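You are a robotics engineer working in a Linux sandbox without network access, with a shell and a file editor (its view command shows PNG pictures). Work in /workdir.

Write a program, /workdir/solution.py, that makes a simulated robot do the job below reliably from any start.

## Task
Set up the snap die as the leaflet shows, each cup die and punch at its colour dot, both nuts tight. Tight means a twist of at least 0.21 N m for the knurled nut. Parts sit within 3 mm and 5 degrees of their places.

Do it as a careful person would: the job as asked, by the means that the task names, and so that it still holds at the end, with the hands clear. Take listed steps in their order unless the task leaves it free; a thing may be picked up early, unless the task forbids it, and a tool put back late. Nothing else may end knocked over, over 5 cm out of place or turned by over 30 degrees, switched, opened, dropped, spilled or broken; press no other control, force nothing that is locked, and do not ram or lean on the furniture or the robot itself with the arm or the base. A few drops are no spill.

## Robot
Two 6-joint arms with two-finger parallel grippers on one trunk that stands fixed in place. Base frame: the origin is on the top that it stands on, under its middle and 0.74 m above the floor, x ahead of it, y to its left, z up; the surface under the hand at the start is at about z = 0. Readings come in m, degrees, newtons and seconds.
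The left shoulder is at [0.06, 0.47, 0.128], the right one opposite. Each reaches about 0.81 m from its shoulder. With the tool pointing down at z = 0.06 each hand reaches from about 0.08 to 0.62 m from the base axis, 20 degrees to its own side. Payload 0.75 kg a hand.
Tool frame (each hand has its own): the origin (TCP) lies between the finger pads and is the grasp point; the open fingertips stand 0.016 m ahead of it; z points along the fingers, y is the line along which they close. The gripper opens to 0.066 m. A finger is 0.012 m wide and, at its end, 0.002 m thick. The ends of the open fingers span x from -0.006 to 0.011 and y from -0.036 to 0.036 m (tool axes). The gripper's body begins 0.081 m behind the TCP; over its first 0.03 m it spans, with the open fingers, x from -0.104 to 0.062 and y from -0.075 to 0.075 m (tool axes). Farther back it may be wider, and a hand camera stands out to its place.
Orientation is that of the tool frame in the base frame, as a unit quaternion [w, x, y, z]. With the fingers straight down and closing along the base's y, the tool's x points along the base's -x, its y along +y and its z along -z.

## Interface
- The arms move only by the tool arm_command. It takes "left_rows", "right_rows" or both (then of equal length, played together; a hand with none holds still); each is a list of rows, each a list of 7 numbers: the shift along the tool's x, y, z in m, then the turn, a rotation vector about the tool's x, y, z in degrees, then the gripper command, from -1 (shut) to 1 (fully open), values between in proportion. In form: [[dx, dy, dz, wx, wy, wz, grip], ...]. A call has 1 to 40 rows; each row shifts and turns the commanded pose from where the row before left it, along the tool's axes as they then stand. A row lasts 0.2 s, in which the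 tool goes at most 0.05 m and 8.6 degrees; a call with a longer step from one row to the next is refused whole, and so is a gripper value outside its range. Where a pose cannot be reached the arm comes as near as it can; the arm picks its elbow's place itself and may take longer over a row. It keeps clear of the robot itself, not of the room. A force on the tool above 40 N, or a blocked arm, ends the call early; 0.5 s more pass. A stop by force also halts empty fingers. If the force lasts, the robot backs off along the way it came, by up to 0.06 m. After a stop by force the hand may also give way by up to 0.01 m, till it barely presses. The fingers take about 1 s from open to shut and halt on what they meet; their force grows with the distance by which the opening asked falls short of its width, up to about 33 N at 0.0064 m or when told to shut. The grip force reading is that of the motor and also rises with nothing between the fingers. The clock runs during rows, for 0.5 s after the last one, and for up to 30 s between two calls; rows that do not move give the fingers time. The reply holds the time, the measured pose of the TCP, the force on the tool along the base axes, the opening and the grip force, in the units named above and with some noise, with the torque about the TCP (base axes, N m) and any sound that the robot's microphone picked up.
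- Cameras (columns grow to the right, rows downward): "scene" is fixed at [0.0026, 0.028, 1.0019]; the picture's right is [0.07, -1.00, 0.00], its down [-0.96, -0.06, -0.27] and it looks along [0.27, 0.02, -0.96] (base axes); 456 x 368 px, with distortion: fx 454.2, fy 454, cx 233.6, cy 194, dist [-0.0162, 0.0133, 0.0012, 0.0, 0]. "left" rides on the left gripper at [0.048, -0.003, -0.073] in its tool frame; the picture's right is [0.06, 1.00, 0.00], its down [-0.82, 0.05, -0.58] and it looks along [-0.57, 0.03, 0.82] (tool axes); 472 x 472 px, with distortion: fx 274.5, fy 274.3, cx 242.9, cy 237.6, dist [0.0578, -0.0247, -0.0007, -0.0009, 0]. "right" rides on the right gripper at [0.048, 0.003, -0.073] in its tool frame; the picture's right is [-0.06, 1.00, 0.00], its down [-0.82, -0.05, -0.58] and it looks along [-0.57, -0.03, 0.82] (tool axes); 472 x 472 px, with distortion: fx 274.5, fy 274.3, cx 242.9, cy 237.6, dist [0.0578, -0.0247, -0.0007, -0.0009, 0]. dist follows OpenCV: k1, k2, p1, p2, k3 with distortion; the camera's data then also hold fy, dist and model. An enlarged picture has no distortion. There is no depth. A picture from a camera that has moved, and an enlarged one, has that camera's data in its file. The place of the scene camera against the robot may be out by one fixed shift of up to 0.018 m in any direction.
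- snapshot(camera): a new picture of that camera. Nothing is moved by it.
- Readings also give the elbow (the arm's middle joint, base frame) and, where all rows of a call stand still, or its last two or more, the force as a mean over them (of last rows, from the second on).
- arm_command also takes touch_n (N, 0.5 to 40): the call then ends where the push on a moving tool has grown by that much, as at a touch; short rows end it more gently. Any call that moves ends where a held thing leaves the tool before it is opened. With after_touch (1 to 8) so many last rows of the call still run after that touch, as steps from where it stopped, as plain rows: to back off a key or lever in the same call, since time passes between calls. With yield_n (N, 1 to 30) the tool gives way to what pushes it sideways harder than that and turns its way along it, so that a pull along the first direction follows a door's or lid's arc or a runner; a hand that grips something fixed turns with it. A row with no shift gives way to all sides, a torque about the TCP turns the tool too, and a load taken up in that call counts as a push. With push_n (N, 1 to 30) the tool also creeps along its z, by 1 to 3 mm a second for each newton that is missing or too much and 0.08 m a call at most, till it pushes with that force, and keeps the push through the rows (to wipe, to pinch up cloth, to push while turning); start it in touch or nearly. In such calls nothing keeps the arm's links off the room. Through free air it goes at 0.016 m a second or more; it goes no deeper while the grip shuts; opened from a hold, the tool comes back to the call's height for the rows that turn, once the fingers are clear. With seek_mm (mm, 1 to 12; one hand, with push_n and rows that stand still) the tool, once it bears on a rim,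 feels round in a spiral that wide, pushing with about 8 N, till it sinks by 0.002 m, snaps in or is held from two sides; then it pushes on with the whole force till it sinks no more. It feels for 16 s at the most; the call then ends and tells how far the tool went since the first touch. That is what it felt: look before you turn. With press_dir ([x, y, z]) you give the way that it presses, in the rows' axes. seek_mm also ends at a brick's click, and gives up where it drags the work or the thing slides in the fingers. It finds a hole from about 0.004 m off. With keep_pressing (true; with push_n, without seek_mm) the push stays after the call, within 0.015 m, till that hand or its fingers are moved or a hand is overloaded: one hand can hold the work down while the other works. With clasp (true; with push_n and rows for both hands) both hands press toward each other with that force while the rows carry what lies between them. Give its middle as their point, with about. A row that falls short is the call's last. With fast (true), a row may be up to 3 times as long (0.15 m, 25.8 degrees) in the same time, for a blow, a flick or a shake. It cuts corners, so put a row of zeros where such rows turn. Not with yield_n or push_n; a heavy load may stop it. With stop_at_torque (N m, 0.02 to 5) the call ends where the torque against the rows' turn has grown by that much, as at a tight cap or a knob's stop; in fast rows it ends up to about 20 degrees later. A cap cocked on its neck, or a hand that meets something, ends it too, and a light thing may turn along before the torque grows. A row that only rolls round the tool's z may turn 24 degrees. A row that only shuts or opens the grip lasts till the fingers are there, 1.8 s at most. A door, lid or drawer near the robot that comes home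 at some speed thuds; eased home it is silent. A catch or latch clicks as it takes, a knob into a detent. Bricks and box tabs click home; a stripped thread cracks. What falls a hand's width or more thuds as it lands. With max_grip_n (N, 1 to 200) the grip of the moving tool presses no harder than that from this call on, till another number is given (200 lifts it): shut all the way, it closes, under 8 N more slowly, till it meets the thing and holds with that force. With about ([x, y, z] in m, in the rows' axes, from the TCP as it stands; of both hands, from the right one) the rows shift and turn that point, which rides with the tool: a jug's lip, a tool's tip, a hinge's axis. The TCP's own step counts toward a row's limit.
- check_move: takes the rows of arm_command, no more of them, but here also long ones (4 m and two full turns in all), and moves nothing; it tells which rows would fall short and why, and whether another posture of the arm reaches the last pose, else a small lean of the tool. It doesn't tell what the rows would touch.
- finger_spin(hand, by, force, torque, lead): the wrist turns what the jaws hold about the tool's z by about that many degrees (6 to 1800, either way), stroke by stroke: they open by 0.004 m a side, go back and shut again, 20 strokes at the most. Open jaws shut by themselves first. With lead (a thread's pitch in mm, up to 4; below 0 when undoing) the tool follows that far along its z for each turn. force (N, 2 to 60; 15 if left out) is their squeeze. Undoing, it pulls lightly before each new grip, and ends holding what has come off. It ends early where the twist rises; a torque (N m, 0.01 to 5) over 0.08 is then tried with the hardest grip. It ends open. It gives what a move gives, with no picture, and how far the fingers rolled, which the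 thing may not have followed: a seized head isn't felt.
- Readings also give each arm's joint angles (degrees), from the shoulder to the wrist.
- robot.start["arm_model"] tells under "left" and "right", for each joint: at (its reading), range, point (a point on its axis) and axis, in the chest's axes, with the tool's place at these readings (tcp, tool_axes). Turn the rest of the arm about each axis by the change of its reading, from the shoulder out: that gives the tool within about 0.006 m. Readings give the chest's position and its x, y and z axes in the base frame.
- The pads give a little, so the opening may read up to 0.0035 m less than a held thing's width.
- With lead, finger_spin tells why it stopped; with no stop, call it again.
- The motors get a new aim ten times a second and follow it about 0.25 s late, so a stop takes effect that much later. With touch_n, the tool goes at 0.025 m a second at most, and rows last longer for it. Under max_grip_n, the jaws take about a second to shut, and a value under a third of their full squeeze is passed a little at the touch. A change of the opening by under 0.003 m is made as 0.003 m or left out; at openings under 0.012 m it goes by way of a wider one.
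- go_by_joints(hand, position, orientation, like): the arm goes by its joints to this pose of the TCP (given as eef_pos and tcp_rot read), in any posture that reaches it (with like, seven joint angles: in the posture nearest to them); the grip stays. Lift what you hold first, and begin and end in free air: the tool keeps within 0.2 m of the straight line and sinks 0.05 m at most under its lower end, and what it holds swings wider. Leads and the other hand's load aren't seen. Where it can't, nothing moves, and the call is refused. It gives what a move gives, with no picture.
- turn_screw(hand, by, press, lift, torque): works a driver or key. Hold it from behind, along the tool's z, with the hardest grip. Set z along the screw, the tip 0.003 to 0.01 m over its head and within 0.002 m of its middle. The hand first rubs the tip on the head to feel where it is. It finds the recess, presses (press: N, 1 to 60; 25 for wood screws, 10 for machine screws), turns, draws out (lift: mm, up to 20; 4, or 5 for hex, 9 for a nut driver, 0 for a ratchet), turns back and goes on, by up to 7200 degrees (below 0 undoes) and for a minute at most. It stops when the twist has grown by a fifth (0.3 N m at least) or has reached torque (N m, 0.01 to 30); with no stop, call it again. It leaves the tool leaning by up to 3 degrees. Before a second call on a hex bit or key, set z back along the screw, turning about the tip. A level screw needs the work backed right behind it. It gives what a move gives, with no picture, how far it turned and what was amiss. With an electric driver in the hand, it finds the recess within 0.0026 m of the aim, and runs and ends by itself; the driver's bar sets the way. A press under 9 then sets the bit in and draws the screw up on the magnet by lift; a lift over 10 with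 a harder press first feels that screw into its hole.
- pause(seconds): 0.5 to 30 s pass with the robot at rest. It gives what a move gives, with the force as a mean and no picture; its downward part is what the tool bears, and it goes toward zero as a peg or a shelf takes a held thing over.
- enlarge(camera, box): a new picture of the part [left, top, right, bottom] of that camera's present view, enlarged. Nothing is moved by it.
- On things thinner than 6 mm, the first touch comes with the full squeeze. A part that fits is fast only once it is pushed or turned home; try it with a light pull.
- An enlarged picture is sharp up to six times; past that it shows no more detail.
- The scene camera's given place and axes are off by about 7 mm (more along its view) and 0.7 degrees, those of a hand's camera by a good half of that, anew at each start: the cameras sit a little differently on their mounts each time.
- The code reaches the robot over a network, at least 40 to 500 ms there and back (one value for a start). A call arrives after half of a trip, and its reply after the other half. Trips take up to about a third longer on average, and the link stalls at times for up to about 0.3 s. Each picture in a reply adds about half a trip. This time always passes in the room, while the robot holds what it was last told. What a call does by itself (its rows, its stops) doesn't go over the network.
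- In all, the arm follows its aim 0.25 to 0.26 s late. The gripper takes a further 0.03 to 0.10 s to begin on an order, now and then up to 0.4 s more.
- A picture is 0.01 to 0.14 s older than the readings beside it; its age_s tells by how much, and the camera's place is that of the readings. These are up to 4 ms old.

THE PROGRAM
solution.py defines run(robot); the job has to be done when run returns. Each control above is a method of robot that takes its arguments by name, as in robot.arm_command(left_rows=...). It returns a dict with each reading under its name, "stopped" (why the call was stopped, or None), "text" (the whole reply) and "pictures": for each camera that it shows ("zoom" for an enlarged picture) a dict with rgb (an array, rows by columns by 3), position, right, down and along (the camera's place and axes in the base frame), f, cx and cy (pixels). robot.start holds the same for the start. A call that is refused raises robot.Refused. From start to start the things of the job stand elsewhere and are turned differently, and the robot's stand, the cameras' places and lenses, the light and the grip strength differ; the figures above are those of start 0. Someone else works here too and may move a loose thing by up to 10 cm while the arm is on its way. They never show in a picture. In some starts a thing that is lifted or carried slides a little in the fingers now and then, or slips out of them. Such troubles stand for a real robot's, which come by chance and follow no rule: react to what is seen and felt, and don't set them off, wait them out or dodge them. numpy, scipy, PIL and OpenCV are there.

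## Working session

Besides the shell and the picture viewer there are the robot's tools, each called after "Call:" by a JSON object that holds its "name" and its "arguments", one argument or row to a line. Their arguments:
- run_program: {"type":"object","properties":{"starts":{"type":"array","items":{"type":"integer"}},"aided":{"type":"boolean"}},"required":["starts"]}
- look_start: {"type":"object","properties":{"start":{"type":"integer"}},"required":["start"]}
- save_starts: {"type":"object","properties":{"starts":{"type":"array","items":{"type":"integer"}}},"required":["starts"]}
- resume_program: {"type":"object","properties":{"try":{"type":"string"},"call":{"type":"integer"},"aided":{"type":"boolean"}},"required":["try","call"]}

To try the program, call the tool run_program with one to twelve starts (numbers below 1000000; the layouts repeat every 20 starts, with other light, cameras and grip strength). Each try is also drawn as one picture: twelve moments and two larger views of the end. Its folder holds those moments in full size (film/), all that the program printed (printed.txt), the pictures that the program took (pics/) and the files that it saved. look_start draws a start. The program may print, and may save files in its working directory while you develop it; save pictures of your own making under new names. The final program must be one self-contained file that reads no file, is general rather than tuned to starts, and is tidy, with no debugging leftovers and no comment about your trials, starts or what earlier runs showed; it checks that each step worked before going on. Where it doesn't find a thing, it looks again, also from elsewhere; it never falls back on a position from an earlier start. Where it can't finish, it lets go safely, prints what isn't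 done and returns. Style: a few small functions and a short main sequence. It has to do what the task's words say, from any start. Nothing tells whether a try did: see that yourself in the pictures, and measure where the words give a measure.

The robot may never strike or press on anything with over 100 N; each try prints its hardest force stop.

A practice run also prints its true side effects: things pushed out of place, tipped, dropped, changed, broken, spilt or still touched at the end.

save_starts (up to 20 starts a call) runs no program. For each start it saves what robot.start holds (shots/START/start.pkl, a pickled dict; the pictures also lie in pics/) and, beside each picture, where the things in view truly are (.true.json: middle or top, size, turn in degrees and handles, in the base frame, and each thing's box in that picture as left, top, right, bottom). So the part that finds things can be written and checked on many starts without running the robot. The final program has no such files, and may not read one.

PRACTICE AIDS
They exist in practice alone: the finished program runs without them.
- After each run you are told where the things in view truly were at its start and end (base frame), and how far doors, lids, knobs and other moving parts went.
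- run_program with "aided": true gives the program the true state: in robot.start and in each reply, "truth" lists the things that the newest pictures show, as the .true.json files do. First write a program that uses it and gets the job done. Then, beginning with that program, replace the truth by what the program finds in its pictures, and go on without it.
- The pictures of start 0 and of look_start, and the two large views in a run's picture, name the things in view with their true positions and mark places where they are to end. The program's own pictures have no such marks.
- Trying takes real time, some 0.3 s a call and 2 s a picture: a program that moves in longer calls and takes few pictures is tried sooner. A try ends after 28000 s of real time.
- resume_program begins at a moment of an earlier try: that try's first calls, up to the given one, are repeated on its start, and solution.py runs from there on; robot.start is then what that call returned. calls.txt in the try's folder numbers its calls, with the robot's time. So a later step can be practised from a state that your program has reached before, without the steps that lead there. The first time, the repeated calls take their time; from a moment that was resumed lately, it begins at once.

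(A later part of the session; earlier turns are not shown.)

```bash
cd /workdir && cat src/c_model.py src/d_find.py
```

```text
# ---------------------------------------------------------------- the arm's geometry

UPPER_ARM, UPPER_ARM_BEND, FOREARM, HAND = 305.94, 11.31, 300, 200
JOINT_LOW, JOINT_HIGH = np.array([(-150, -60, 36, -110, 15, -162), (150, 66, 165, 110, 121, 162)])


def joints_for(shoulder, reading):
    """The six joint angles for a tool pose in the base frame, elbow up; None beyond the arm's length."""
    x, y, z = wrist = reading[:3, 3] - HAND * reading[:3, 2] - shoulder
    cosine = (wrist @ wrist - UPPER_ARM ** 2 - FOREARM ** 2) / (2 * UPPER_ARM * FOREARM)
    if abs(cosine) > 1:
        return None
    elbow, waist = np.arccos(cosine), np.arctan2(y, x)
    upper = np.arctan2(np.hypot(x, y), z) - np.arctan2(FOREARM * np.sin(elbow), UPPER_ARM + FOREARM * cosine)
    hand = (turn(y=-np.degrees(upper + elbow)) @ turn(z=-np.degrees(waist)) @ reading)[:3, :3]
    angles = waist, upper, elbow, np.arctan2(hand[1, 2], hand[0, 2]), np.arccos(hand[2, 2]), \
        np.arctan2(hand[2, 1], -hand[2, 0])
    return np.degrees(angles) + (0, -UPPER_ARM_BEND, UPPER_ARM_BEND, 0, 0, 0)


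def links_for(shoulder, angles):
    """The frame of each joint and, last, that of the tool."""
    frames, frame = [], shift(*shoulder)
    links = (0, 0, 0), (60, 0, 300), (0, 0, 200), (0, 0, 100), (0, 0, 100), (0, 0, 100)
    for angle, axis, link in zip(angles, "zyyzyz", links):
        frames.append(frame)
        frame = frame @ turn(**{axis: angle}) @ shift(*link)
    return np.array(frames + [frame])


class Calibration:
    """Turns the arm's readings into true world poses. It learns from views of the bolster how far the
    joints are offset, how they sag, how the hand sits on the wrist and where the robot stands."""

    DOUBT = np.r_[1.5, 1.5, 1.5, 3, 1.5, 1.5,  .3, .3, 1.5, 1.5,  .5, .5, .5, .4, .4, .4,  15, 100, 3, .3, .3, 1]
    BOLSTER_AHEAD = 315

    def __init__(self, shoulder):
        self.shoulder, self.errors, self.sightings = shoulder, np.zeros(len(self.DOUBT)), []

    def true_pose(self, reading, errors=None, chain=None):
        errors = self.errors if errors is None else errors
        places, axes, torques = chain or self.chain(reading)
        pose = shift(-self.BOLSTER_AHEAD) @ motion(errors[16:])
        for place, axis, angle in zip(places, axes, errors[:6] + torques * np.r_[0, errors[6:10], 0]):
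            rotation = cv2.Rodrigues(axis * np.radians(angle))[0]
            pose = pose @ pose_of(rotation, place - rotation @ place)
        return pose @ reading @ motion(errors[10:16])

    def chain(self, reading):
        """Each joint's place, axis and the torque of the arm's weight on it."""
        angles = joints_for(self.shoulder, reading)
        frames = links_for(self.shoulder, (0, 60, 30, 0, 60, 0) if angles is None else angles)
        places, axes = frames[:6, :3, 3], frames[range(6), :3, (2, 1, 1, 2, 1, 2)]
        middles = (places + np.vstack([places[1:], places[5:]])) / 2
        weights = np.array([0, .8, .6, .4, .3, .7])[:, None] * .0098
        moments = np.array([(weights * (middles - places[j]))[j:].sum(0) for j in range(6)])
        return places, axes, moments[:, 0] * axes[:, 1] - moments[:, 1] * axes[:, 0]

    def rough_reading(self, pose):
        return shift(self.BOLSTER_AHEAD - self.errors[16], -self.errors[17]) @ pose

    def reading_for(self, pose):
        reading = self.rough_reading(pose)
        for _ in range(3):
            reading = reading @ inv(self.true_pose(reading)) @ pose
        return reading

    def learn(self, reading, pose, information):
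        """Takes in one more sighting: at this reading the tool was seen to stand at pose."""
        spread = inv(information + np.eye(6) * 1e-4) + np.diag(np.repeat((.5, .15), 3) ** 2)
        self.sightings.append((reading, self.chain(reading), inv(pose), np.linalg.cholesky(inv(spread)).T))

        def misfit(scaled):
            return np.concatenate([scaled] + [
                weight @ amounts_of(self.true_pose(read, scaled * self.DOUBT, chain) @ back)
                for read, chain, back, weight in self.sightings])

        self.errors = self.DOUBT * least_squares(misfit, self.errors / self.DOUBT, loss="soft_l1", f_scale=2,
                                                 max_nfev=8).x


# ---------------------------------------------------------------- finding parts

WORK_AREA = np.array([(-270, -425), (205, 450)])
Match = namedtuple("Match", "overlap shown pose")
Sighting = namedtuple("Sighting", "score pose")


def match_paint(view, part, pose, slack):
    """Slides the part, level and by up to slack, to where its colours best cover the picture's."""
    middle = part.middle(pose)
    depth = view.depths(middle)
    if depth < 30 or abs(view.pixels(middle) - view.size / 2).max() > view.size[0] * .7:
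        return Match(0, 0, pose)
    scale = view.focus[0] / depth
    corners = np.clip(view.pixels(apply(pose, part.body.corners())), -150, view.size + 150)
    low, high = corners.min(0) - 4 * scale, corners.max(0) + 4 * scale
    step = max(1, np.sqrt(np.prod(high - low)) / (36 if part.body.round else 70))
    depths, spare = view.cast(part.solids, pose, pixel_grid(low, high, step)), int(slack * scale / step + .5)
    paints = np.where(np.isfinite(depths).any(0), np.array([s.paint for s in part.solids])[depths.argmin(0)], "")
    painted, lid = np.float32(paints == part.colour), np.float32(paints == "lid") * .6
    around = cv2.dilate(painted, np.ones((3, 3)), iterations=int(2.5 * scale / step + 1))
    pixels = low + step * pixel_grid((-spare, -spare), np.add(painted.shape[::-1], spare), 1)
    level = (middle[2] + part.body.half[2] - view.camera[2, 3]) / np.minimum(view.rays(pixels)[..., 2], -1e-3)
    valid = np.float32(sample(view.free_depth, pixels, cv2.INTER_NEAREST) > np.minimum(level, depth + 100) - 3)
    seen, steel = (sample(view.paint(paint), pixels) * valid for paint in (part.colour, "lid"))
    both, lids, shown, near = (cv2.matchTemplate(a, b, cv2.TM_CCORR) for a, b in
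                               ((seen, painted), (steel, lid), (valid, painted + lid), (seen, around)))
    area = painted.sum() + lid.sum() + 1
    overlap = (both + np.minimum(lids, 4 * both)) / (.8 * shown + .2 * area + near - both)
    best = np.unravel_index(overlap.argmax(), overlap.shape)
    place = view.point_at(view.pixels(middle) + step * (np.array(best[::-1]) - spare), middle[2])
    return Match(float(overlap[best]), float(shown[best] / area), shift(*place - middle) @ pose)


def patches(view, colour, around, radius):
    """The middle pixel of each patch of that colour within radius that could belong to a part."""
    _, _, boxes, pixels = cv2.connectedComponentsWithStats(np.uint8((view.paint(colour) > .5) & (view.free_depth > 0)))
    for box, pixel in zip(boxes[1:], pixels[1:]):
        place = view.point_at(pixel, 25)
        area = box[cv2.CC_STAT_AREA] * (view.depths(place) / view.focus[0]) ** 2
        if (30 < area < (220 if colour == "dark" else 4000) and norm(place - view.camera[:3, 3]) < 420
                and norm(place[:2] - around[:2]) < radius and view.shows(view.point_at(pixel, 60)[None])[0]
                and (abs(place[:2] - WORK_AREA.mean(0)) < np.ptp(WORK_AREA, axis=0) / 2 + 30).all()):
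            yield pixel


def resting_at(view, part, attitude, pixel):
    """The pose in which the part, turned like this, rests with its middle on the pixel's ray."""
    height = part.middle(attitude)[2] - lowest_point(part.solids, attitude)
    place = view.point_at(pixel, height + floor_under(view.point_at(pixel, height + BOARD_TOP / 2)))
    return shift(*place - part.middle(attitude)) @ attitude


def rough_poses(view, part, pixels):
    """The poses of the part that best explain these patches of colour."""
    if part.kind == "punch plate":
        for a, b in combinations([view.point_at(pixel, 30) for pixel in pixels], 2):
            if abs(norm(a - b) - 34) < 5:
                lying = turn(z=np.degrees(np.arctan2(*(a - b)[1::-1])) - 90) @ shift(z=-16)
                yield from (match_paint(view, part, shift(*hole) @ lying, 3) for hole in (a, b))
        return
    attitudes = part.attitudes() if part.body.round else [turn(z=yaw) for yaw in range(0, 180, 6)]
    for pixel in pixels:
        matches = [match_paint(view, part, resting_at(view, part, attitude, pixel), 8 if part.body.round else 32)
                   for attitude in attitudes]
        best = sorted(matches, key=lambda match: -match.overlap)
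        for match in matches[:1] + [match for match in best if match is not matches[0]][:2] if part.body.round else best[:1]:
            yield match_paint(view, part, match.pose, 5)


def best_tilt(view, part, pose):
    """Fits the part; a bar may be propped up or lie on its side."""
    frame = pose @ shift(*part.body.middle)
    if part.body.round:
        return fit_edges([view], part.solids, pose, (4, 4, 2.5, 6, 6, 6), frame=frame)
    tilts = [(0, 0), (0, 20), (0, -20)] + [(9, 0), (-9, 0), (0, 90)] * (part.kind == "edge guide")
    starts = [part.tilted(pose, *tilt) for tilt in tilts]
    starts += [pose @ shift(y=y, z=z) for y in (-3, 3) for z in (-4, 4)]
    return max((fit_edges([view], part.solids, start, np.full(6, 5), (8, 6, 4, 3, 2, 2), frame)
                for start in starts), key=lambda fit: fit.merit)


def rate(views, part, pose):
    """How well the views that show this place bear out that the part is there, from 0 to 1."""
    matches = [match_paint(view, part, pose, 3) for view in views]
    weights = [match.shown * ramp(norm(part.middle(pose) - view.camera[:3, 3]), 520, 150) ** 2
               for match, view in zip(matches, views)]
    return np.dot(weights, [match.overlap for match in matches]) / (sum(weights) + .1)


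def sightings(views, part, around=np.zeros(2), radius=600):
    """All the places within radius where the views show something like the part, the best first."""
    found = []
    for view in views:
        known = [view.pixels(part.middle(pose)) for score, pose in found if score > .6 and part.body.round]
        fresh = [pixel for pixel in patches(view, part.colour, around, radius)
                 if all(norm(pixel - other) > 10 for other in known)]
        for match in rough_poses(view, part, fresh):
            place = part.middle(match.pose)[:2]
            if match.overlap > .3 and (np.clip(place, *WORK_AREA) == place).all():
                fit = best_tilt(view, part, match.pose)
                found.append(Sighting(rate(views, part, fit.pose) * (.5 + .8 * fit.share), fit.pose))
    return sorted(found, key=lambda sighting: -sighting.score)
```

```bash
cd /workdir && cat src/e_arm.py src/f_plan.py
```

```text
# ---------------------------------------------------------------- the arm

FULL_OPENING, CRUISING_HEIGHT = 66, 126


class Trouble(Exception):
    """A step has not worked out."""


def hand_points(opening):
    """Points on the fingers and the hand's body in the tool frame, and the room that each should keep."""
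    points = []
    for z in (16, 10, 3, -5, -15, -27, -40, -55, -70):
        back = min(16 - z, 68)
        xs = np.linspace(min(-3, -1.5 - .34 * back), max(9, 8.1 + .22 * back), 3 if z > -20 else 5)
        points += product(xs, np.outer((1, -1), opening / 2 + np.array([.05 * back, 2.4 + .4 * back])).ravel(), [z])
    points += product((-25, 0, 25), np.linspace(-76, 76, 13), (-81, -108))
    points += product((42, 53, 64), (-12, 0, 12), (-74, -96))
    points += product((-104, -82, -60), (-25, 0, 25), (-105, -150))
    points += product((-40, 40), (-40, 0, 40), (-140, -180, -220))
    points = np.array(points)
    return points, np.clip((10 - points[:, 2]) * .08, 0, 7)


def camera_pose(picture):
    axes = np.array([picture[name] for name in ("right", "down", "along")]).T
    return pose_of(Rotation.from_matrix(axes).as_matrix(), 1000 * np.array(picture["position"]))


def rows_through(poses, stride):
    """Even steps of at most stride mm or 8 degrees along the path through these poses."""
    legs = [amounts_of(inv(a) @ b) for a, b in zip(poses, poses[1:])]
    marks = np.cumsum([0] + [max(norm(leg[:3]) / stride, norm(leg[3:]) / 8, 1e-6) for leg in legs])
    stops = []
    for at in np.interp(np.linspace(0, marks[-1], int(marks[-1]) + 2), marks, range(len(marks))):
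        index = min(int(at), len(legs) - 1)
        stops.append(poses[index] @ motion(legs[index] * (at - index)))
    return [amounts_of(inv(a) @ b) for a, b in zip(stops, stops[1:])]


class Arm:
    """One arm with its hand and camera. Poses given to it and by it are true ones, in the world frame."""

    def __init__(self, robot, side):
        self.robot, self.side, self.sign = robot, side, 1 if side == "left" else -1
        shoulder = np.add(robot.start["arm_model"][side]["point"][1], robot.start["chest position"])
        self.calibration = Calibration(1000 * shoulder)
        self.take_in(robot.start)
        self.mount = inv(self.reading) @ camera_pose(robot.start["pictures"][side])
        self.correction, self.white, self.grip = np.eye(4), 1, 1
        self.held = self.grasp = None

    def take_in(self, reply):
        axes = Rotation.from_quat(np.roll(reply[f"{self.side}_tcp_rot"], -1)).as_matrix()
        self.reading = pose_of(axes, 1000 * np.array(reply[f"{self.side}_eef_pos"]))
        self.opening = 1000 * reply[f"{self.side}_grip_width"]
        self.reply = reply
        return reply

    def pose(self):
        return self.correction @ self.calibration.true_pose(self.reading)

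    def reading_for(self, pose):
        return self.calibration.reading_for(inv(self.correction) @ pose)

    def joints(self, reading):
        return joints_for(self.calibration.shoulder, reading)

    def strain(self, pose):
        """How awkward the pose is for this arm: 0 when easy, infinite when out of reach."""
        angles = self.joints(self.calibration.rough_reading(pose))
        if angles is None:
            return np.inf
        spare = np.minimum(angles - JOINT_LOW, JOINT_HIGH - angles)
        return np.inf if spare.min() < 0 else (ramp(spare, np.array([20, 12, 35, 50, 12, 30]), 0) ** 2).sum()

    def send(self, steps, **options):
        """Plays the steps; tells whether they ran to their end."""
        rows = [[*map(float, np.r_[step[:3] / 1000, step[3:]]), float(self.grip)] for step in steps]
        for first in range(0, len(rows), 40):
            if self.take_in(self.robot.arm_command(**{f"{self.side}_rows": rows[first:first + 40]}, **options))["stopped"]:
                return False
        return True

    def steps_along(self, *legs, stride=30):
        """Steps along the legs, each a list of readings, with a short rest at each corner."""
        steps, last = [], self.reading
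        for leg in legs:
            steps += rows_through([last] + leg, stride) + [np.zeros(6)]
            last = leg[-1]
        return steps

    def line(self, goal, stride=25, **options):
        return self.send(self.steps_along([self.reading_for(goal)], stride=stride), **options)

    def settle(self, goal):
        """Backs off and comes to the goal always from the same side, so that the joints' friction repeats."""
        reading = self.reading_for(goal)
        angles = self.joints(shift(z=16) @ reading)
        away = shift(z=8) @ reading if angles is None else links_for(
            self.calibration.shoulder, angles + (.7, -1.3, 0, 1.5, 0, 1.5))[-1]
        return self.send(self.steps_along([away], [reading], stride=14))

    def reach(self, goal, within=.6, tries=3):
        for _ in range(tries):
            self.settle(goal)
            if norm(gap(self.pose(), goal)[:3] * (1, 1, .5)) < within:
                break

    def lowest(self, pose):
        points = hand_points(FULL_OPENING)[0]
        if self.held:
            points = np.vstack([points, apply(self.grasp, self.held.points)])
        return apply(pose, points)[:, 2].min()

    def raised(self, pose):
        """The pose moved straight up toward the cruising height, as far as the arm reaches."""
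        for rise in np.arange(CRUISING_HEIGHT - self.lowest(pose), 0, -8):
            if self.strain(shift(z=rise) @ pose) < np.inf:
                return shift(z=rise) @ pose
        return pose

    def travel(self, goal):
        """Rises, goes over everything by the joints and comes down to the goal."""
        start = self.pose()
        ends = [self.reading_for(self.raised(pose)) for pose in (start, goal)]
        first, last = map(self.joints, ends)
        over = []
        for angles in np.linspace(first, last, 30) if first is not None and last is not None else []:
            reading = links_for(self.calibration.shoulder, angles)[-1]
            missing = max(0, CRUISING_HEIGHT - self.lowest(self.calibration.true_pose(reading)))
            angles[1] -= np.degrees(missing / norm(reading[:2, 3] - self.calibration.shoulder[:2]))
            over.append(links_for(self.calibration.shoulder, angles)[-1])
        done = self.send(self.steps_along(ends[:1], over + ends[1:], [self.reading_for(goal)],
                                          stride=32 if self.held else 45))
        self.correction = np.eye(4)
        return done

    def set_jaws(self, opening, wait=True):
        self.grip = np.clip(2 * opening / FULL_OPENING - 1, -1, 1)
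        if wait:
            self.send([np.zeros(6)] * 2)

    def holds_on(self):
        return self.held is not None and self.held.width - 5 < self.opening < self.held.width + 6

    def picture(self):
        return dict(self.robot.snapshot(camera=self.side)["pictures"][self.side], reading=self.reading)

    def view_of(self, picture):
        tool = self.correction @ self.calibration.true_pose(picture["reading"])
        view = View(picture, tool @ self.mount, self.white)
        view.mask_fingers(tool, self.opening)
        return view


# ---------------------------------------------------------------- choosing grips

Hold = namedtuple("Hold", "cost tool pose")
Move = namedtuple("Move", "cost arm pick place to_seat")


def grips_on(part):
    """Tool poses in the part's frame, each under a name; grips of one name sit alike in the hand."""
    pinch = shift(x=0 if part.kind == "nut" else -3, z=-12)
    pitches = np.arange(-180, 180, 7.5)
    if part.body.round:
        sides = [(0, turn(z=spin)) for spin in range(0, 360, 10)]
    else:
        rolls = {"edge guide": (0, 90), "punch plate": (0, 15, -15)}[part.kind]
        sides = [((roll, spin), turn(y=roll) @ turn(z=spin)) for roll in rolls for spin in (90, -90)]
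    return ([(name, pitch) for name, _ in sides for pitch in pitches],
            np.array([shift(z=part.grip_level) @ side @ turn(y=180 - pitch) @ pinch
                      for _, side in sides for pitch in pitches]))


def distances(things, points):
    """How far each point is from the nearest of the things."""
    middle = points.reshape(-1, 3).mean(0)
    reach = norm(points - middle, axis=-1).max() + 15
    nearest = np.full(points.shape[:-1], 99.)
    for solids, pose in things:
        back = inv(pose)
        near = [solid for solid in solids if not solid.flat and solid.distance(apply(back, middle)) < reach]
        local = apply(back, points) if near else None
        for solid in near:
            np.minimum(nearest, solid.distance(local), out=nearest)
    return nearest


def holds_at(arm, part, pose, things, rises, spare):
    """The best hold under each grip's name for this arm on the part at pose. The hand has to be clear of the
    things at each of the rises above it, with the jaws open by spare to each side."""
    names, grips = grips_on(part)
    tools, facing, options, holds = pose @ grips, arm.reading[:3, 1], [], {}
    for name, tool in zip(names, tools):
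        if tool[2, 2] < -.62 and abs(tool[2, 1]) < .45:
            tool = shift(z=min(4, 9 * abs(tool[2, 0]))) @ tool
            cost = max(arm.strain(shift(z=rise) @ tool) for rise in (rises[0], rises[-1]))
            cost += 5 * (1 + tool[2, 2]) + 4 * tool[2, 1] ** 2 + .05 * (1 - tool[:3, 1] @ facing)
            options.append((cost, name, tool))
    points, room = hand_points(part.width + 2 * spare)
    for cost, name, tool in sorted(options, key=lambda option: option[0]):
        if cost < (holds[name].cost if name in holds else np.inf):
            cloud = apply(tool, points) + np.outer(rises, (0, 0, 1))[:, None]
            clear = (distances(things, cloud) - room).min()
            above = (cloud[0, :, 2] - room).min() - floor_under(tool[:3, 3])
            cost += 3 * ramp(clear, 7, -3) ** 2 + 3 * (clear < 0)
            if clear > -3 and above > 0 and cost < (holds[name].cost if name in holds else np.inf):
                holds[name] = Hold(cost, tool, pose)
    return holds


def best_holds(tables):
    """Joins tables of holds, keeping the best under each name."""
    return dict(sorted((entry for table in tables for entry in table.items()), key=lambda entry: -entry[1].cost))


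def seat_holds(arm, part, seat, things):
    rise = part.entry_level - part.seat_level
    ways = [np.eye(4)] if part.body.round else [np.eye(4), turn(z=180)]
    if part.kind in ("spring", "edge guide"):
        ways += [part.tilted(way, y=180) for way in ways]
    holds = best_holds(holds_at(arm, part, seat @ way, things, (5, 5 + rise / 2, rise + 20), 4) for way in ways)
    return {(side, pitch): hold for (side, pitch), hold in holds.items()
            if not (part.kind == "nut" and pitch or part.kind == "punch plate" and side[0])}


def resting_places(part, things):
    """Free places on the board to put the part down on, in each of the ways that could help."""
    headings = [turn(z=yaw) for yaw in range(0, 360, 45)]
    if part.body.round:
        attitudes = [np.eye(4)] + (part.attitudes()[2::2] if slant(part.pose) > 45 else [])
    elif 45 < slant(part.pose):
        attitudes = [yaw @ turn(x=end) for yaw in headings for end in (90, -90)] + headings
    else:
        attitudes = [yaw @ turn(y=roll) for yaw in headings for roll in (0, 15, -15)[:3 if slant(part.pose) > 8 else 1]]
    for attitude, side in product(attitudes, (-120, 0, 120)):
        poses = [shift(x, y, BOARD_TOP - lowest_point(part.solids, attitude)) @ shift(*-part.middle(attitude)[:2])
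                 @ attitude for x in (-100, -80, -60, 75) for y in range(side - 45, side + 46, 15)]
        clear = distances(things, np.array([apply(pose, part.points) for pose in poses])).min(1)
        merit = np.minimum(clear, 38) - [abs(pose[1, 3] - side) * .1 + abs(pose[0, 3] + 85) * .03 for pose in poses]
        if clear[merit.argmax()] > 14:
            yield poses[merit.argmax()]


def cheapest(starts, ends, extra, to_seat):
    """The cheapest move of one arm with one grip from a table of holds to another."""
    return min((Move(hold.cost + ends[arm][name].cost + extra, arm, hold, ends[arm][name], to_seat)
                for arm in starts for name, hold in starts[arm].items() if name in ends[arm]),
               key=lambda move: move.cost, default=Move(np.inf, None, None, None, False))


def plan(arms, part, seat, things):
    """The next move toward the seat: straight there, or by way of a place where the part can be taken anew."""
    def holds(pose):
        return {arm: holds_at(arm, part, pose, things, (0, 15, 35), 6) for arm in arms}

    here, seats = holds(part.pose), {arm: seat_holds(arm, part, seat, things) for arm in arms}
    moves = [cheapest(here, seats, 0, True)]
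    if moves[0].cost > 2.5:
        stops = [holds(pose) for pose in resting_places(part, things)]
        onward = [cheapest(stop, seats, 0, True).cost for stop in stops]
        onward = [min([cost] + [cheapest(stop, other, 2.5 + rest, False).cost for other, rest in zip(stops, onward)])
                  for stop, cost in zip(stops, onward)]
        moves += [cheapest(here, stop, 2.5 + rest, False) for stop, rest in zip(stops, onward)]
    move = min(moves, key=lambda move: move.cost)
    if move.cost == np.inf:
        raise Trouble("no way to take it and bring it to its place")
    return move
```

```bash
cd /workdir && cat src/g_bench.py src/h_job.py; cat dev.py
```

```text
# ---------------------------------------------------------------- looking at the bench

# Places (x, y, z, heading, lean) of the left hand; the right hand takes their mirror images.
PARKING = (-90, 370, 200, -30, 0)
BOLSTER_LOOKS = [(-45, 130, 200, -55, 0), (50, 90, 160, -130, 0), (-10, 70, 150, -80, 10), (10, 70, 150, -10, -10)]
SURVEY_LOOKS = [(-140, 100, 210, 0, -15), (-140, 220, 170, -100, -15), (60, 300, 170, -60, -15),
                (-40, 260, 170, 0, -10), (-100, 300, 170, 20, -15)]
FURTHER_LOOKS = [(-150, 300, 190, 0, 0), (-20, 350, 190, -130, 0), (80, 220, 170, -150, 0), (60, 140, 170, -20, 0),
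                 (-120, 120, 170, -140, 0), (-190, 200, 190, -40, 0)]
COLOURS = ("red", "yellow", "green")


class Bench:
    """What is known of the scene: the die as far as it is built, the loose parts and the arms."""

    def __init__(self, robot):
        self.arms = [Arm(robot, side) for side in ("left", "right")]
        self.die, self.parked, self.dots = list(BOLSTER), set(), {}
        self.loose = ([Part("punch plate", "dark"), Part("edge guide", "yellow")]
                      + [Part("spring", "blue") for _ in POST_YS] + [Part("punch", colour) for colour in COLOURS]
                      + [Part("nut", "yellow") for _ in POST_YS] + [Part("cup die", colour) for colour in COLOURS])

    def things(self, but=None):
        return SURROUNDINGS + [(self.die + HOLDERS, np.eye(4))] + [
            (part.solids, part.pose) for part in self.loose if part is not but and part.pose is not None]

    def visit(self, arm, spot):
        x, y, z, heading, lean = spot
        arm.travel(hand_pose((x, y * arm.sign, z), heading * arm.sign, lean))

    def park(self, arm):
        if arm not in self.parked:
            arm.set_jaws(FULL_OPENING, wait=False)
            self.visit(arm, PARKING)
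            self.parked.add(arm)

    def make_way_for(self, arm):
        self.park(self.arms[arm.side == "left"])
        self.parked.discard(arm)

    def picture_from(self, arm, spot):
        self.make_way_for(arm)
        self.visit(arm, spot)
        return arm.picture()

    def learn_from(self, arm, picture, search=False):
        """Improves the arm's calibration if the picture shows enough of the die."""
        view = arm.view_of(picture)
        fits = [fit_edges([view], self.die, np.eye(4), np.repeat((5, 1.5), 3))] + ([search_bolster(view)] if search else [])
        fit = max(fits, key=lambda fit: fit.merit)
        note("learn", arm.side, fit.share, fit.merit, amounts_of(fit.pose), quiet=True)  #D
        if fit.share > .45 and fit.merit > 40:
            arm.calibration.learn(picture["reading"], inv(fit.pose) @ view.camera @ inv(arm.mount), fit.information)

    def calibrate(self, arm):
        """Looks at the bolster from several sides; returns the pictures."""
        pictures = []
        for spot in BOLSTER_LOOKS + FURTHER_LOOKS[3:]:
            if len(arm.calibration.sightings) < len(BOLSTER_LOOKS):
                pictures.append(self.picture_from(arm, spot))
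                self.learn_from(arm, pictures[-1], search=True)
        if len(arm.calibration.sightings) < 3:
            raise Trouble("the bolster was not found")
        arm.mount = fit_fingers(pictures, arm.mount, arm.opening)
        arm.calibration.sightings.clear()
        for picture in pictures:
            self.learn_from(arm, picture, search=True)
        grey = np.array(list(product((10, 15, 35), (-60, -20, 0, 20, 60), [BOLSTER_TOP])), float)
        shades = np.vstack([sample(view.rgb, view.pixels(grey)[None])[0][view.shows(grey)]
                            for view in map(arm.view_of, pictures)])
        arm.white = np.median(shades / shades.mean(1, keepdims=True), 0)
        return pictures

    def read_dots(self, views):
        """Gives each colour the hole whose dot shows it."""
        dots = np.array([(DOT_X, y, BOLSTER_TOP) for y in DIE_YS], float)
        votes = {colour: sum(sample(view.paint(colour), view.pixels(dots)[None])[0] * view.shows(dots)
                             for view in views) for colour in COLOURS}
        order = max(permutations(range(3)), key=lambda order: sum(votes[c][i] for c, i in zip(COLOURS, order)))
        self.dots = {colour: DIE_YS[index] for colour, index in zip(COLOURS, order)}

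    def covered(self, view, but=None):
        for solids, pose in self.things(but):
            view.cover(solids, pose)
        return view

    def find(self, views, parts):
        """Gives each of the parts that the views show its pose."""
        for view in views:
            self.covered(view)
        for part in parts:
            found = sightings(views, part)
            note("find", part.name, *[f"{s.score:.2f}" for s in found[:1]], truth_error(self, part, found[0].pose) if found else "-", quiet=True)  #D
            if found and found[0].score > .33:
                part.pose = found[0].pose
                for view in views:
                    view.cover(part.solids, part.pose, 2, 30)

    def survey(self):
        """Calibrates both arms, reads the colour dots and finds the parts."""
        pictures = []
        for arm in self.arms:
            taken = self.calibrate(arm)
            for spot in SURVEY_LOOKS:
                taken.append(self.picture_from(arm, spot))
                self.learn_from(arm, taken[-1])
            pictures += [(arm, picture) for picture in taken]
        views = [arm.view_of(picture) for arm, picture in pictures]
        self.read_dots(views)
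        self.find(views, self.loose)

    def search(self, part, last_place):
        """Looks all over for a part that is not where it was, beginning near its last place."""
        for spots in (SURVEY_LOOKS + BOLSTER_LOOKS[:2], FURTHER_LOOKS + BOLSTER_LOOKS[2:]):
            views = []
            for arm in sorted(self.arms, key=lambda arm: -arm.sign * last_place[1]):
                arm.set_jaws(FULL_OPENING)
                views += [arm.view_of(self.picture_from(arm, spot)) for spot in spots]
                self.find(views, [other for other in self.loose if other.pose is None])
                if part.pose is not None:
                    return
        raise Trouble("it was not found")


# ---------------------------------------------------------------- handling a part

def levelled(view, part, pose):
    """Takes a part that stands or lies nearly flat on the floor to do so exactly."""
    up = np.eye(3)[abs(pose[2, :3]).argmax()] * np.sign(pose[2, :3])
    lean = np.cross(pose[:3, :3] @ up, (0, 0, 1))
    if norm(lean) > (.13 if part.body.round else .035) or part.body.round and not up[2]:
        return pose
    attitude = motion(np.r_[0, 0, 0, np.degrees(lean)]) @ pose_of(pose[:3, :3], 0)
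    flat = resting_at(view, part, attitude, view.pixels(part.middle(pose)))
    if abs(part.middle(flat)[2] - part.middle(pose)[2]) > 6:
        return pose
    return fit_edges([view], part.solids, flat, (3, 3, .6, .2, .2, 3), (4, 3, 2, 2), shift(*part.middle(flat))).pose


def track(view, part, slack):
    """The part, refitted near its last pose."""
    pose = match_paint(view, part, part.pose, slack).pose
    fit = fit_edges([view], part.solids, pose, (3, 3, 1.5, 2, 2, 2), frame=shift(*part.middle(pose)))
    return Sighting(rate([view], part, fit.pose) * (.5 + .8 * fit.share), fit.pose)


def inspect(bench, arm, part, tool):
    """Takes a close look at the part from behind the hold at tool."""
    for back, up, swing in ((35, 45, 0), (35, 60, 50), (35, 60, -50), (0, 35, 0)):
        pose = moved(tool, np.r_[back * tool[:2, 0], up, 0, 0, 0])
        pose = shift(*tool[:3, 3]) @ turn(z=swing) @ shift(*-tool[:3, 3]) @ pose
        points, room = hand_points(FULL_OPENING)
        if arm.strain(pose) == np.inf or (distances(bench.things(), apply(pose, points)) - room).min() < 8 and back:
            continue
        arm.travel(pose)
        view = bench.covered(arm.view_of(arm.picture()), part)
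        kept = track(view, part, 10)
        found = max([kept._replace(score=kept.score + .06)] + sightings([view], part, part.middle(), 45),
                    key=lambda sighting: sighting.score)
        note("inspect", found.score, kept.score, truth_error(bench, part, found.pose)); shot(view, part, found.pose, "inspect")  #D
        if found.score > .5:
            part.pose = levelled(view, part, found.pose)
            return
    part.pose = None
    raise Trouble("it is not where it was")


def pick_up(bench, arm, part, hold):
    grasp = inv(hold.tool) @ hold.pose
    above = shift(z=22) @ hold.tool
    if norm(gap(arm.pose(), above)[3:]) < 25:
        arm.line(shift(z=12) @ above)
    else:
        arm.travel(shift(z=12) @ above)
    arm.reach(above, 2, 2)
    view = bench.covered(arm.view_of(arm.picture()), part)
    found = track(view, part, 6)
    note("track", found.score, truth_error(bench, part, levelled(view, part, found.pose))); shot(view, part, found.pose, "track")  #D
    if found.score > .4:
        part.pose = levelled(view, part, found.pose)
    elif found.score < .15:
        raise Trouble("it is not under the hand")
    tool = shift(*part.middle() - part.middle(hold.pose)) @ hold.tool if part.body.round else part.pose @ inv(grasp)
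    arm.set_jaws(part.width + 14, wait=False)
    arm.reach(shift(z=14) @ tool, 1.2, 2)
    arm.line(tool, 10)
    if norm(gap(arm.pose(), tool)[:3]) > 1.5:
        arm.reach(tool, 1.5, 2)
    note("grasp", gap(arm.pose(), tool))  #D
    seen = inv(arm.pose()) @ part.pose
    arm.set_jaws(0)
    arm.held, arm.grasp = part, pose_of(grasp[:3, :3], grasp[:3, 3] + (inv(shift(*part.middle(grasp))) @ shift(*part.middle(seen)))[:3, 3] * (1, 0, 1))
    arm.line(shift(z=30) @ arm.pose(), 10)
    note("lifted", arm.opening, amounts_of(arm.grasp)[:3])  #D
    if not arm.holds_on():
        raise Trouble("the grip missed")
    part.pose = None


def measure_grasp(arm, view):
    """Sees how the held part sits between the fingers."""
    part, tool = arm.held, view.camera @ inv(arm.mount)
    pinch = shift(*apply(arm.grasp, (0, 0, part.grip_level)))
    doubt = (2, .3, 1, .7 if part.body.round else 3, 3, .7)
    starts = [(0, 0, 0)] + [(x, 0, 0) for x in (-3, 3)] + [(0, z, 0) for z in (-4, 4)] + [(0, 0, a) for a in (-10, 10)]
    fits = [fit_edges([view], part.solids, tool @ pinch @ motion((x, 0, z, 0, a, 0)) @ inv(pinch) @ arm.grasp,
                      doubt, frame=tool @ pinch) for x, z, a in starts]
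    fit = max([fits[0]._replace(merit=fits[0].merit + 4)] + fits[1:], key=lambda fit: fit.merit)
    note("inhand", fit.share, fit.merit, amounts_of(inv(pinch) @ inv(tool) @ fit.pose @ inv(arm.grasp) @ pinch)); shot(view, part, fit.pose, "inhand")  #D
    if fit.share > .3:
        arm.grasp = inv(tool) @ fit.pose


def take_bearings(bench, arm):
    """Corrects the arm's pose by what its camera shows of the die, and the grasp if it holds a part."""
    arm.correction = np.eye(4)
    view = arm.view_of(arm.picture())
    if arm.held:
        measure_grasp(arm, view)
        view.cover(arm.held.solids, arm.pose() @ arm.grasp)
    for part in bench.loose:
        if part.pose is not None:
            view.cover(part.solids, part.pose)
    fit = fit_edges([view], bench.die, np.eye(4), (1.5, 1.5, 1, .3, .3, .3), frame=shift(*arm.pose()[:3, 3]))
    note("die", fit.share, fit.merit, gap(arm.pose(), inv(fit.pose) @ arm.pose())); shot(view, bench.die, fit.pose, "die")  #D
    if fit.share > .35:
        arm.correction = inv(fit.pose)
        view.camera = arm.correction @ view.camera
    return view


def check_grip(arm):
    if not arm.holds_on():
        raise Trouble("it slipped out of the fingers")


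def line_up(bench, arm, goal):
    """Brings the held part to the goal, by sight."""
    for _ in range(4):
        arm.settle(goal @ inv(arm.grasp))
        check_grip(arm)
        take_bearings(bench, arm)
        error = gap(arm.pose() @ arm.grasp, goal)
        note("lineup", error, truth_held(bench, arm))  #D
        if norm(error[:2]) < .8 and abs(error[2]) < 2.5 and norm(error[3:5]) < 1 and (arm.held.body.round or abs(error[5]) < .4):
            return


def lower(arm, distance, **options):
    """Moves straight down; returns the height of the held part's foot."""
    arm.line(shift(z=-distance) @ arm.pose(), 5, **options)
    pose = arm.pose() @ arm.grasp
    note("lower", distance, arm.reply["stopped"], pose[:3, 3], np.array(arm.reply[arm.side + "_wrist_force"]))  #D
    return lowest_point(arm.held.solids, pose)


def feel_in(arm, width, force):
    down = -arm.pose()[2, :3]
    arm.send([np.zeros(6)] * 2, push_n=force, seek_mm=width, press_dir=list(map(float, down)))
    note("seek", (arm.pose() @ arm.grasp)[:3, 3], other_text(arm.reply))  #D
    return lowest_point(arm.held.solids, arm.pose() @ arm.grasp)


def let_go(arm):
    part = arm.held
    part.pose, arm.held = arm.pose() @ arm.grasp, None
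    arm.set_jaws(part.width + 10)
    arm.line(shift(z=30) @ arm.pose(), 15)
    arm.set_jaws(FULL_OPENING, wait=False)


def insert(bench, arm, goal):
    part = arm.held
    hover = shift(z=part.entry_level - part.seat_level + 4) @ goal
    arm.travel(shift(z=12) @ hover @ inv(arm.grasp))
    for _ in range(3):
        line_up(bench, arm, hover)
        level = lower(arm, part.entry_level + 4 - part.seat_level, touch_n=8)
        if level > part.caught_level:
            level = feel_in(arm, 4, 10)
        check_grip(arm)
        if level <= part.caught_level:
            return
        arm.line(shift(z=part.entry_level + 8 - level) @ arm.pose(), 10)
    raise Trouble("it did not go in")


def set_down(bench, arm, goal):
    arm.travel(shift(z=22) @ goal @ inv(arm.grasp))
    for _ in range(2):
        check_grip(arm)
        measure_grasp(arm, arm.view_of(arm.picture()))
        arm.settle(shift(z=6) @ goal @ inv(arm.grasp))
    lower(arm, lowest_point(arm.held.solids, arm.pose() @ arm.grasp) - BOARD_TOP + 1, touch_n=6)
    let_go(arm)


def seated(bench, arm, part, seat):
    arm.line(moved(arm.pose(), np.r_[15 * arm.pose()[:2, 0], 10, 0, 0, 0]))
    arm.set_jaws(FULL_OPENING)
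    part.pose = None
    view = take_bearings(bench, arm)
    view.cover(bench.die, np.eye(4), 0)
    part.pose = seat
    fit = fit_edges([view], part.solids, seat, (.7, .7, 4, 2, 2, 2), frame=shift(*part.middle()))
    score = rate([view], part, fit.pose)
    note("seated", fit.share, score, gap(seat, fit.pose), truth_error(bench, part, seat)); shot(view, part, fit.pose, "seated")  #D
    return fit.share > .35 and score > .35 and norm(gap(seat, fit.pose)[:3]) < 2.5


def tighten(arm):
    for _ in range(4):
        arm.take_in(arm.robot.finger_spin(hand=arm.side, by=1800, force=20, torque=.35, lead=1.25))
        note("spin", (arm.pose() @ arm.grasp)[:3, 3], arm.reply["stopped"], other_text(arm.reply))  #D
        if arm.reply["stopped"]:
            break


def move_once(bench, part, seat):
    """Takes the part one move nearer to its seat; tells whether it sits there now."""
    move = plan(bench.arms, part, seat, bench.things(part))
    bench.make_way_for(move.arm)
    move.arm.set_jaws(FULL_OPENING, wait=False)
    inspect(bench, move.arm, part, move.pick.tool)
    arm, move = move.arm, plan(bench.arms, part, seat, bench.things(part))
    note("move", move.arm.side, move.to_seat, move.cost, move.pick.tool[:3, 3], move.pick.tool[2], move.place.tool[:3, 3])  #D
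    bench.make_way_for(move.arm)
    arm = move.arm
    goal = pose_of((move.place.tool @ inv(move.pick.tool) @ move.pick.pose)[:3, :3], move.place.pose[:3, 3])
    pick_up(bench, arm, part, move.pick)
    if not move.to_seat:
        set_down(bench, arm, goal)
        return False
    insert(bench, arm, goal)
    if part.kind == "nut":
        tighten(arm)
    let_go(arm)
    if not seated(bench, arm, part, seat):
        note("NOT SEATED")  #D
    return True


def install(bench, part, x, y):
    seat, last_place = shift(x, y, part.seat_level), np.zeros(3)
    for _ in range(4):
        try:
            if part.pose is None:
                bench.search(part, last_place)
            last_place = part.middle()
            note("==", part.name, last_place)  #D
            if move_once(bench, part, seat):
                bench.loose.remove(part)
                bench.die += [solid.shifted(seat[:3, 3]) for solid in part.solids]
                return
        except Trouble as trouble:
            print(f"{part.name}: {trouble}")
            note("TROUBLE", trouble)  #D
            for arm in bench.arms:
                if arm.held:
                    let_go(arm)
    raise Trouble(f"the {part.name} is not in its place")


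def steps(bench):
    """The leaflet's steps in their order: each part with its place."""
    def parts(kind):
        return sorted((part for part in bench.loose if part.kind == kind),
                      key=lambda part: 0 if part.pose is None else -part.pose[1, 3])

    return ([(part, DIE_X, bench.dots[part.colour]) for part in parts("cup die")]
            + [(parts("edge guide")[0], PIN_X, 0)]
            + [(part, DIE_X, y) for part, y in zip(parts("spring"), POST_YS)]
            + [(parts("punch plate")[0], DIE_X, 0)]
            + [(part, DIE_X, bench.dots[part.colour]) for part in parts("punch")]
            + [(part, DIE_X, y) for part, y in zip(parts("nut"), POST_YS)])


def run(robot):
    try: return run_(watch(robot))  #D
    except Exception: note("CRASH", traceback.format_exc()); print("CRASH", traceback.format_exc()[-300:]); return  #D
    finally: finish()  #D
def run_(robot):  #D
    bench = Bench(robot)
    DEV["bench"] = bench  #D
    try:
        bench.survey()
        for part, x, y in steps(bench):
            if part.kind == DEV.get("stop"): break  #D
            try: install(bench, part, x, y)  #D
            except Trouble as t: note("GAVE UP", t)  #D
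            continue  #D
            install(bench, part, x, y)
        print("The snap die is set up.")
    except Trouble as trouble:
        print(f"Not finished: {trouble}.")
    for arm in bench.arms:
        bench.park(arm)

# ---- development helpers
import pickle, time, traceback
np.set_printoptions(precision=1, suppress=True, linewidth=200)
DEV = dict(calls=[], t=0, truth=None, shots=0, log=[])
def note(*a, quiet=False):
    f = lambda x: '%.2f' % x if isinstance(x, (float, np.floating)) else '[' + ' '.join('%.1f' % v for v in x) + ']' if isinstance(x, np.ndarray) else str(x)
    line = '%d/%.0f ' % (len(DEV['calls']), DEV['t']) + ' '.join(map(f, a))
    if DEV.get('replay'): print(line)
    else: open('log.txt', 'a').write(line + '\n')
def other_text(r):
    return ' / '.join(l for l in r['text'].split('\n') if not l.startswith(('left_', 'right_', 'time_s', 'chest', 'left joints', 'right joints')))
class Watch:
    def __init__(s, robot): s.robot = robot; s.start = robot.start; s.Refused = robot.Refused; DEV['start'] = robot.start; s.keep(robot.start)
    def keep(s, r):
        DEV['t'] = r.get('time_s', DEV['t'])
        T = r.get('truth'); T = (T['things'] if isinstance(T, dict) else T) or []
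        if T and r.get('pictures'):
            DEV['truth'] = T
            for t in T:
                if t['name'] == 'die bolster' and 'B' not in DEV: DEV['B'] = np.array(t['centre']) * [1000, 1000, 0]
    def __getattr__(s, name):
        def call(**k):
            r = getattr(s.robot, name)(**k); s.keep(r)
            c = dict(r); c['pictures'] = {n: dict(p, rgb=cv2.imencode('.jpg', p['rgb'], [1, 97, cv2.IMWRITE_JPEG_SAMPLING_FACTOR, cv2.IMWRITE_JPEG_SAMPLING_FACTOR_444])[1]) for n, p in r.get('pictures', {}).items()}
            DEV['calls'].append((name, k, c))
            if name == 'arm_command' and (other_text(r) or r['stopped']) and 'seek_mm' not in k and 'touch_n' not in k: note('  >>', r['stopped'], other_text(r)[:300])
            if len(DEV['calls']) % 100 == 0: finish()
            return r
        return call
def watch(robot): return Watch(robot)
def finish():
    if not DEV.get('replay'): pickle.dump((DEV['start'], DEV['calls']), open('calls.pkl', 'wb'))
NM = {'cup die': 'cup die', 'punch': 'snap punch', 'nut': 'knurled nut', 'spring': 'die spring', 'edge guide': 'edge guide', 'punch plate': 'punch plate'}
HT = {'cup die': 25, 'punch': 50, 'spring': 45, 'nut': 14, 'edge guide': 14, 'punch plate': 16}
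def truth_error(bench, part, pose):
    c = apply(pose, (0, 0, HT[part.kind] / 2)); T = [t for t in DEV['truth'] or [] if t['name'] == NM[part.kind]]
    if not T or 'B' not in DEV: return 'at(%.0f %.0f %.0f) t%.0f' % (*c, slant(pose))
    t = min(T, key=lambda t: norm(np.array(t['centre']) * 1000 - DEV['B'] - c))
    return 'E(%.1f %.1f %.1f) t%.0f:%d' % (*(c - np.array(t['centre']) * 1000 + DEV['B']), slant(pose), t['tilt'])
def truth_held(bench, arm): return truth_error(bench, arm.held, arm.pose() @ arm.grasp)
def shot(view, part, pose, tag):
    solids = getattr(part, 'solids', part); n = len(DEV['calls'])
    if not len(visible_edges(view, solids, pose)[0]): im = cv2.resize(np.uint8(view.rgb[::-1, ::-1, ::-1]), (400, 400))
    else: im = overlay(view, [(solids, pose)], 3, pad=25, size=400)
    cv2.putText(im, f'{n} {tag}', (3, 16), 0, .6, (0, 0, 255), 2)
    cv2.imwrite(DEV.get('replay', '') + f's{n:04d}_{tag}.jpg', im)
def overlay(view,items,scale=3,box=None,pad=12,size=None):
    im=cv2.resize(np.uint8(view.rgb[...,::-1]),None,fx=scale,fy=scale,interpolation=cv2.INTER_CUBIC); U=[]
    for k,(solids,pose) in enumerate(items):
        P,_=visible_edges(view,solids,pose)
        if not len(P): continue
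        u=view.pixels(apply(pose,P)); U.append(u)
        for p in u: cv2.circle(im,tuple(np.int32(((p+.5)*scale-.5)*16)),14,[(255,0,255),(255,255,0),(0,0,255)][k%3],-1,cv2.LINE_AA,4)
    if box is None and U:
        U=np.vstack(U); c=(U.min(0)+U.max(0))/2; r=(U.max(0)-U.min(0)).max()/2+pad; box=[*(c-r),*(c+r)]
    if box is not None:
        x0,y0,x1,y1=np.int32(np.array(box)*scale); b=400*scale
        im=cv2.copyMakeBorder(im,b,b,b,b,cv2.BORDER_CONSTANT)[y0+b:y1+b,x0+b:x1+b]
    im=im[::-1,::-1].copy()
    return cv2.resize(im,(size,size),interpolation=cv2.INTER_AREA) if size else im
```

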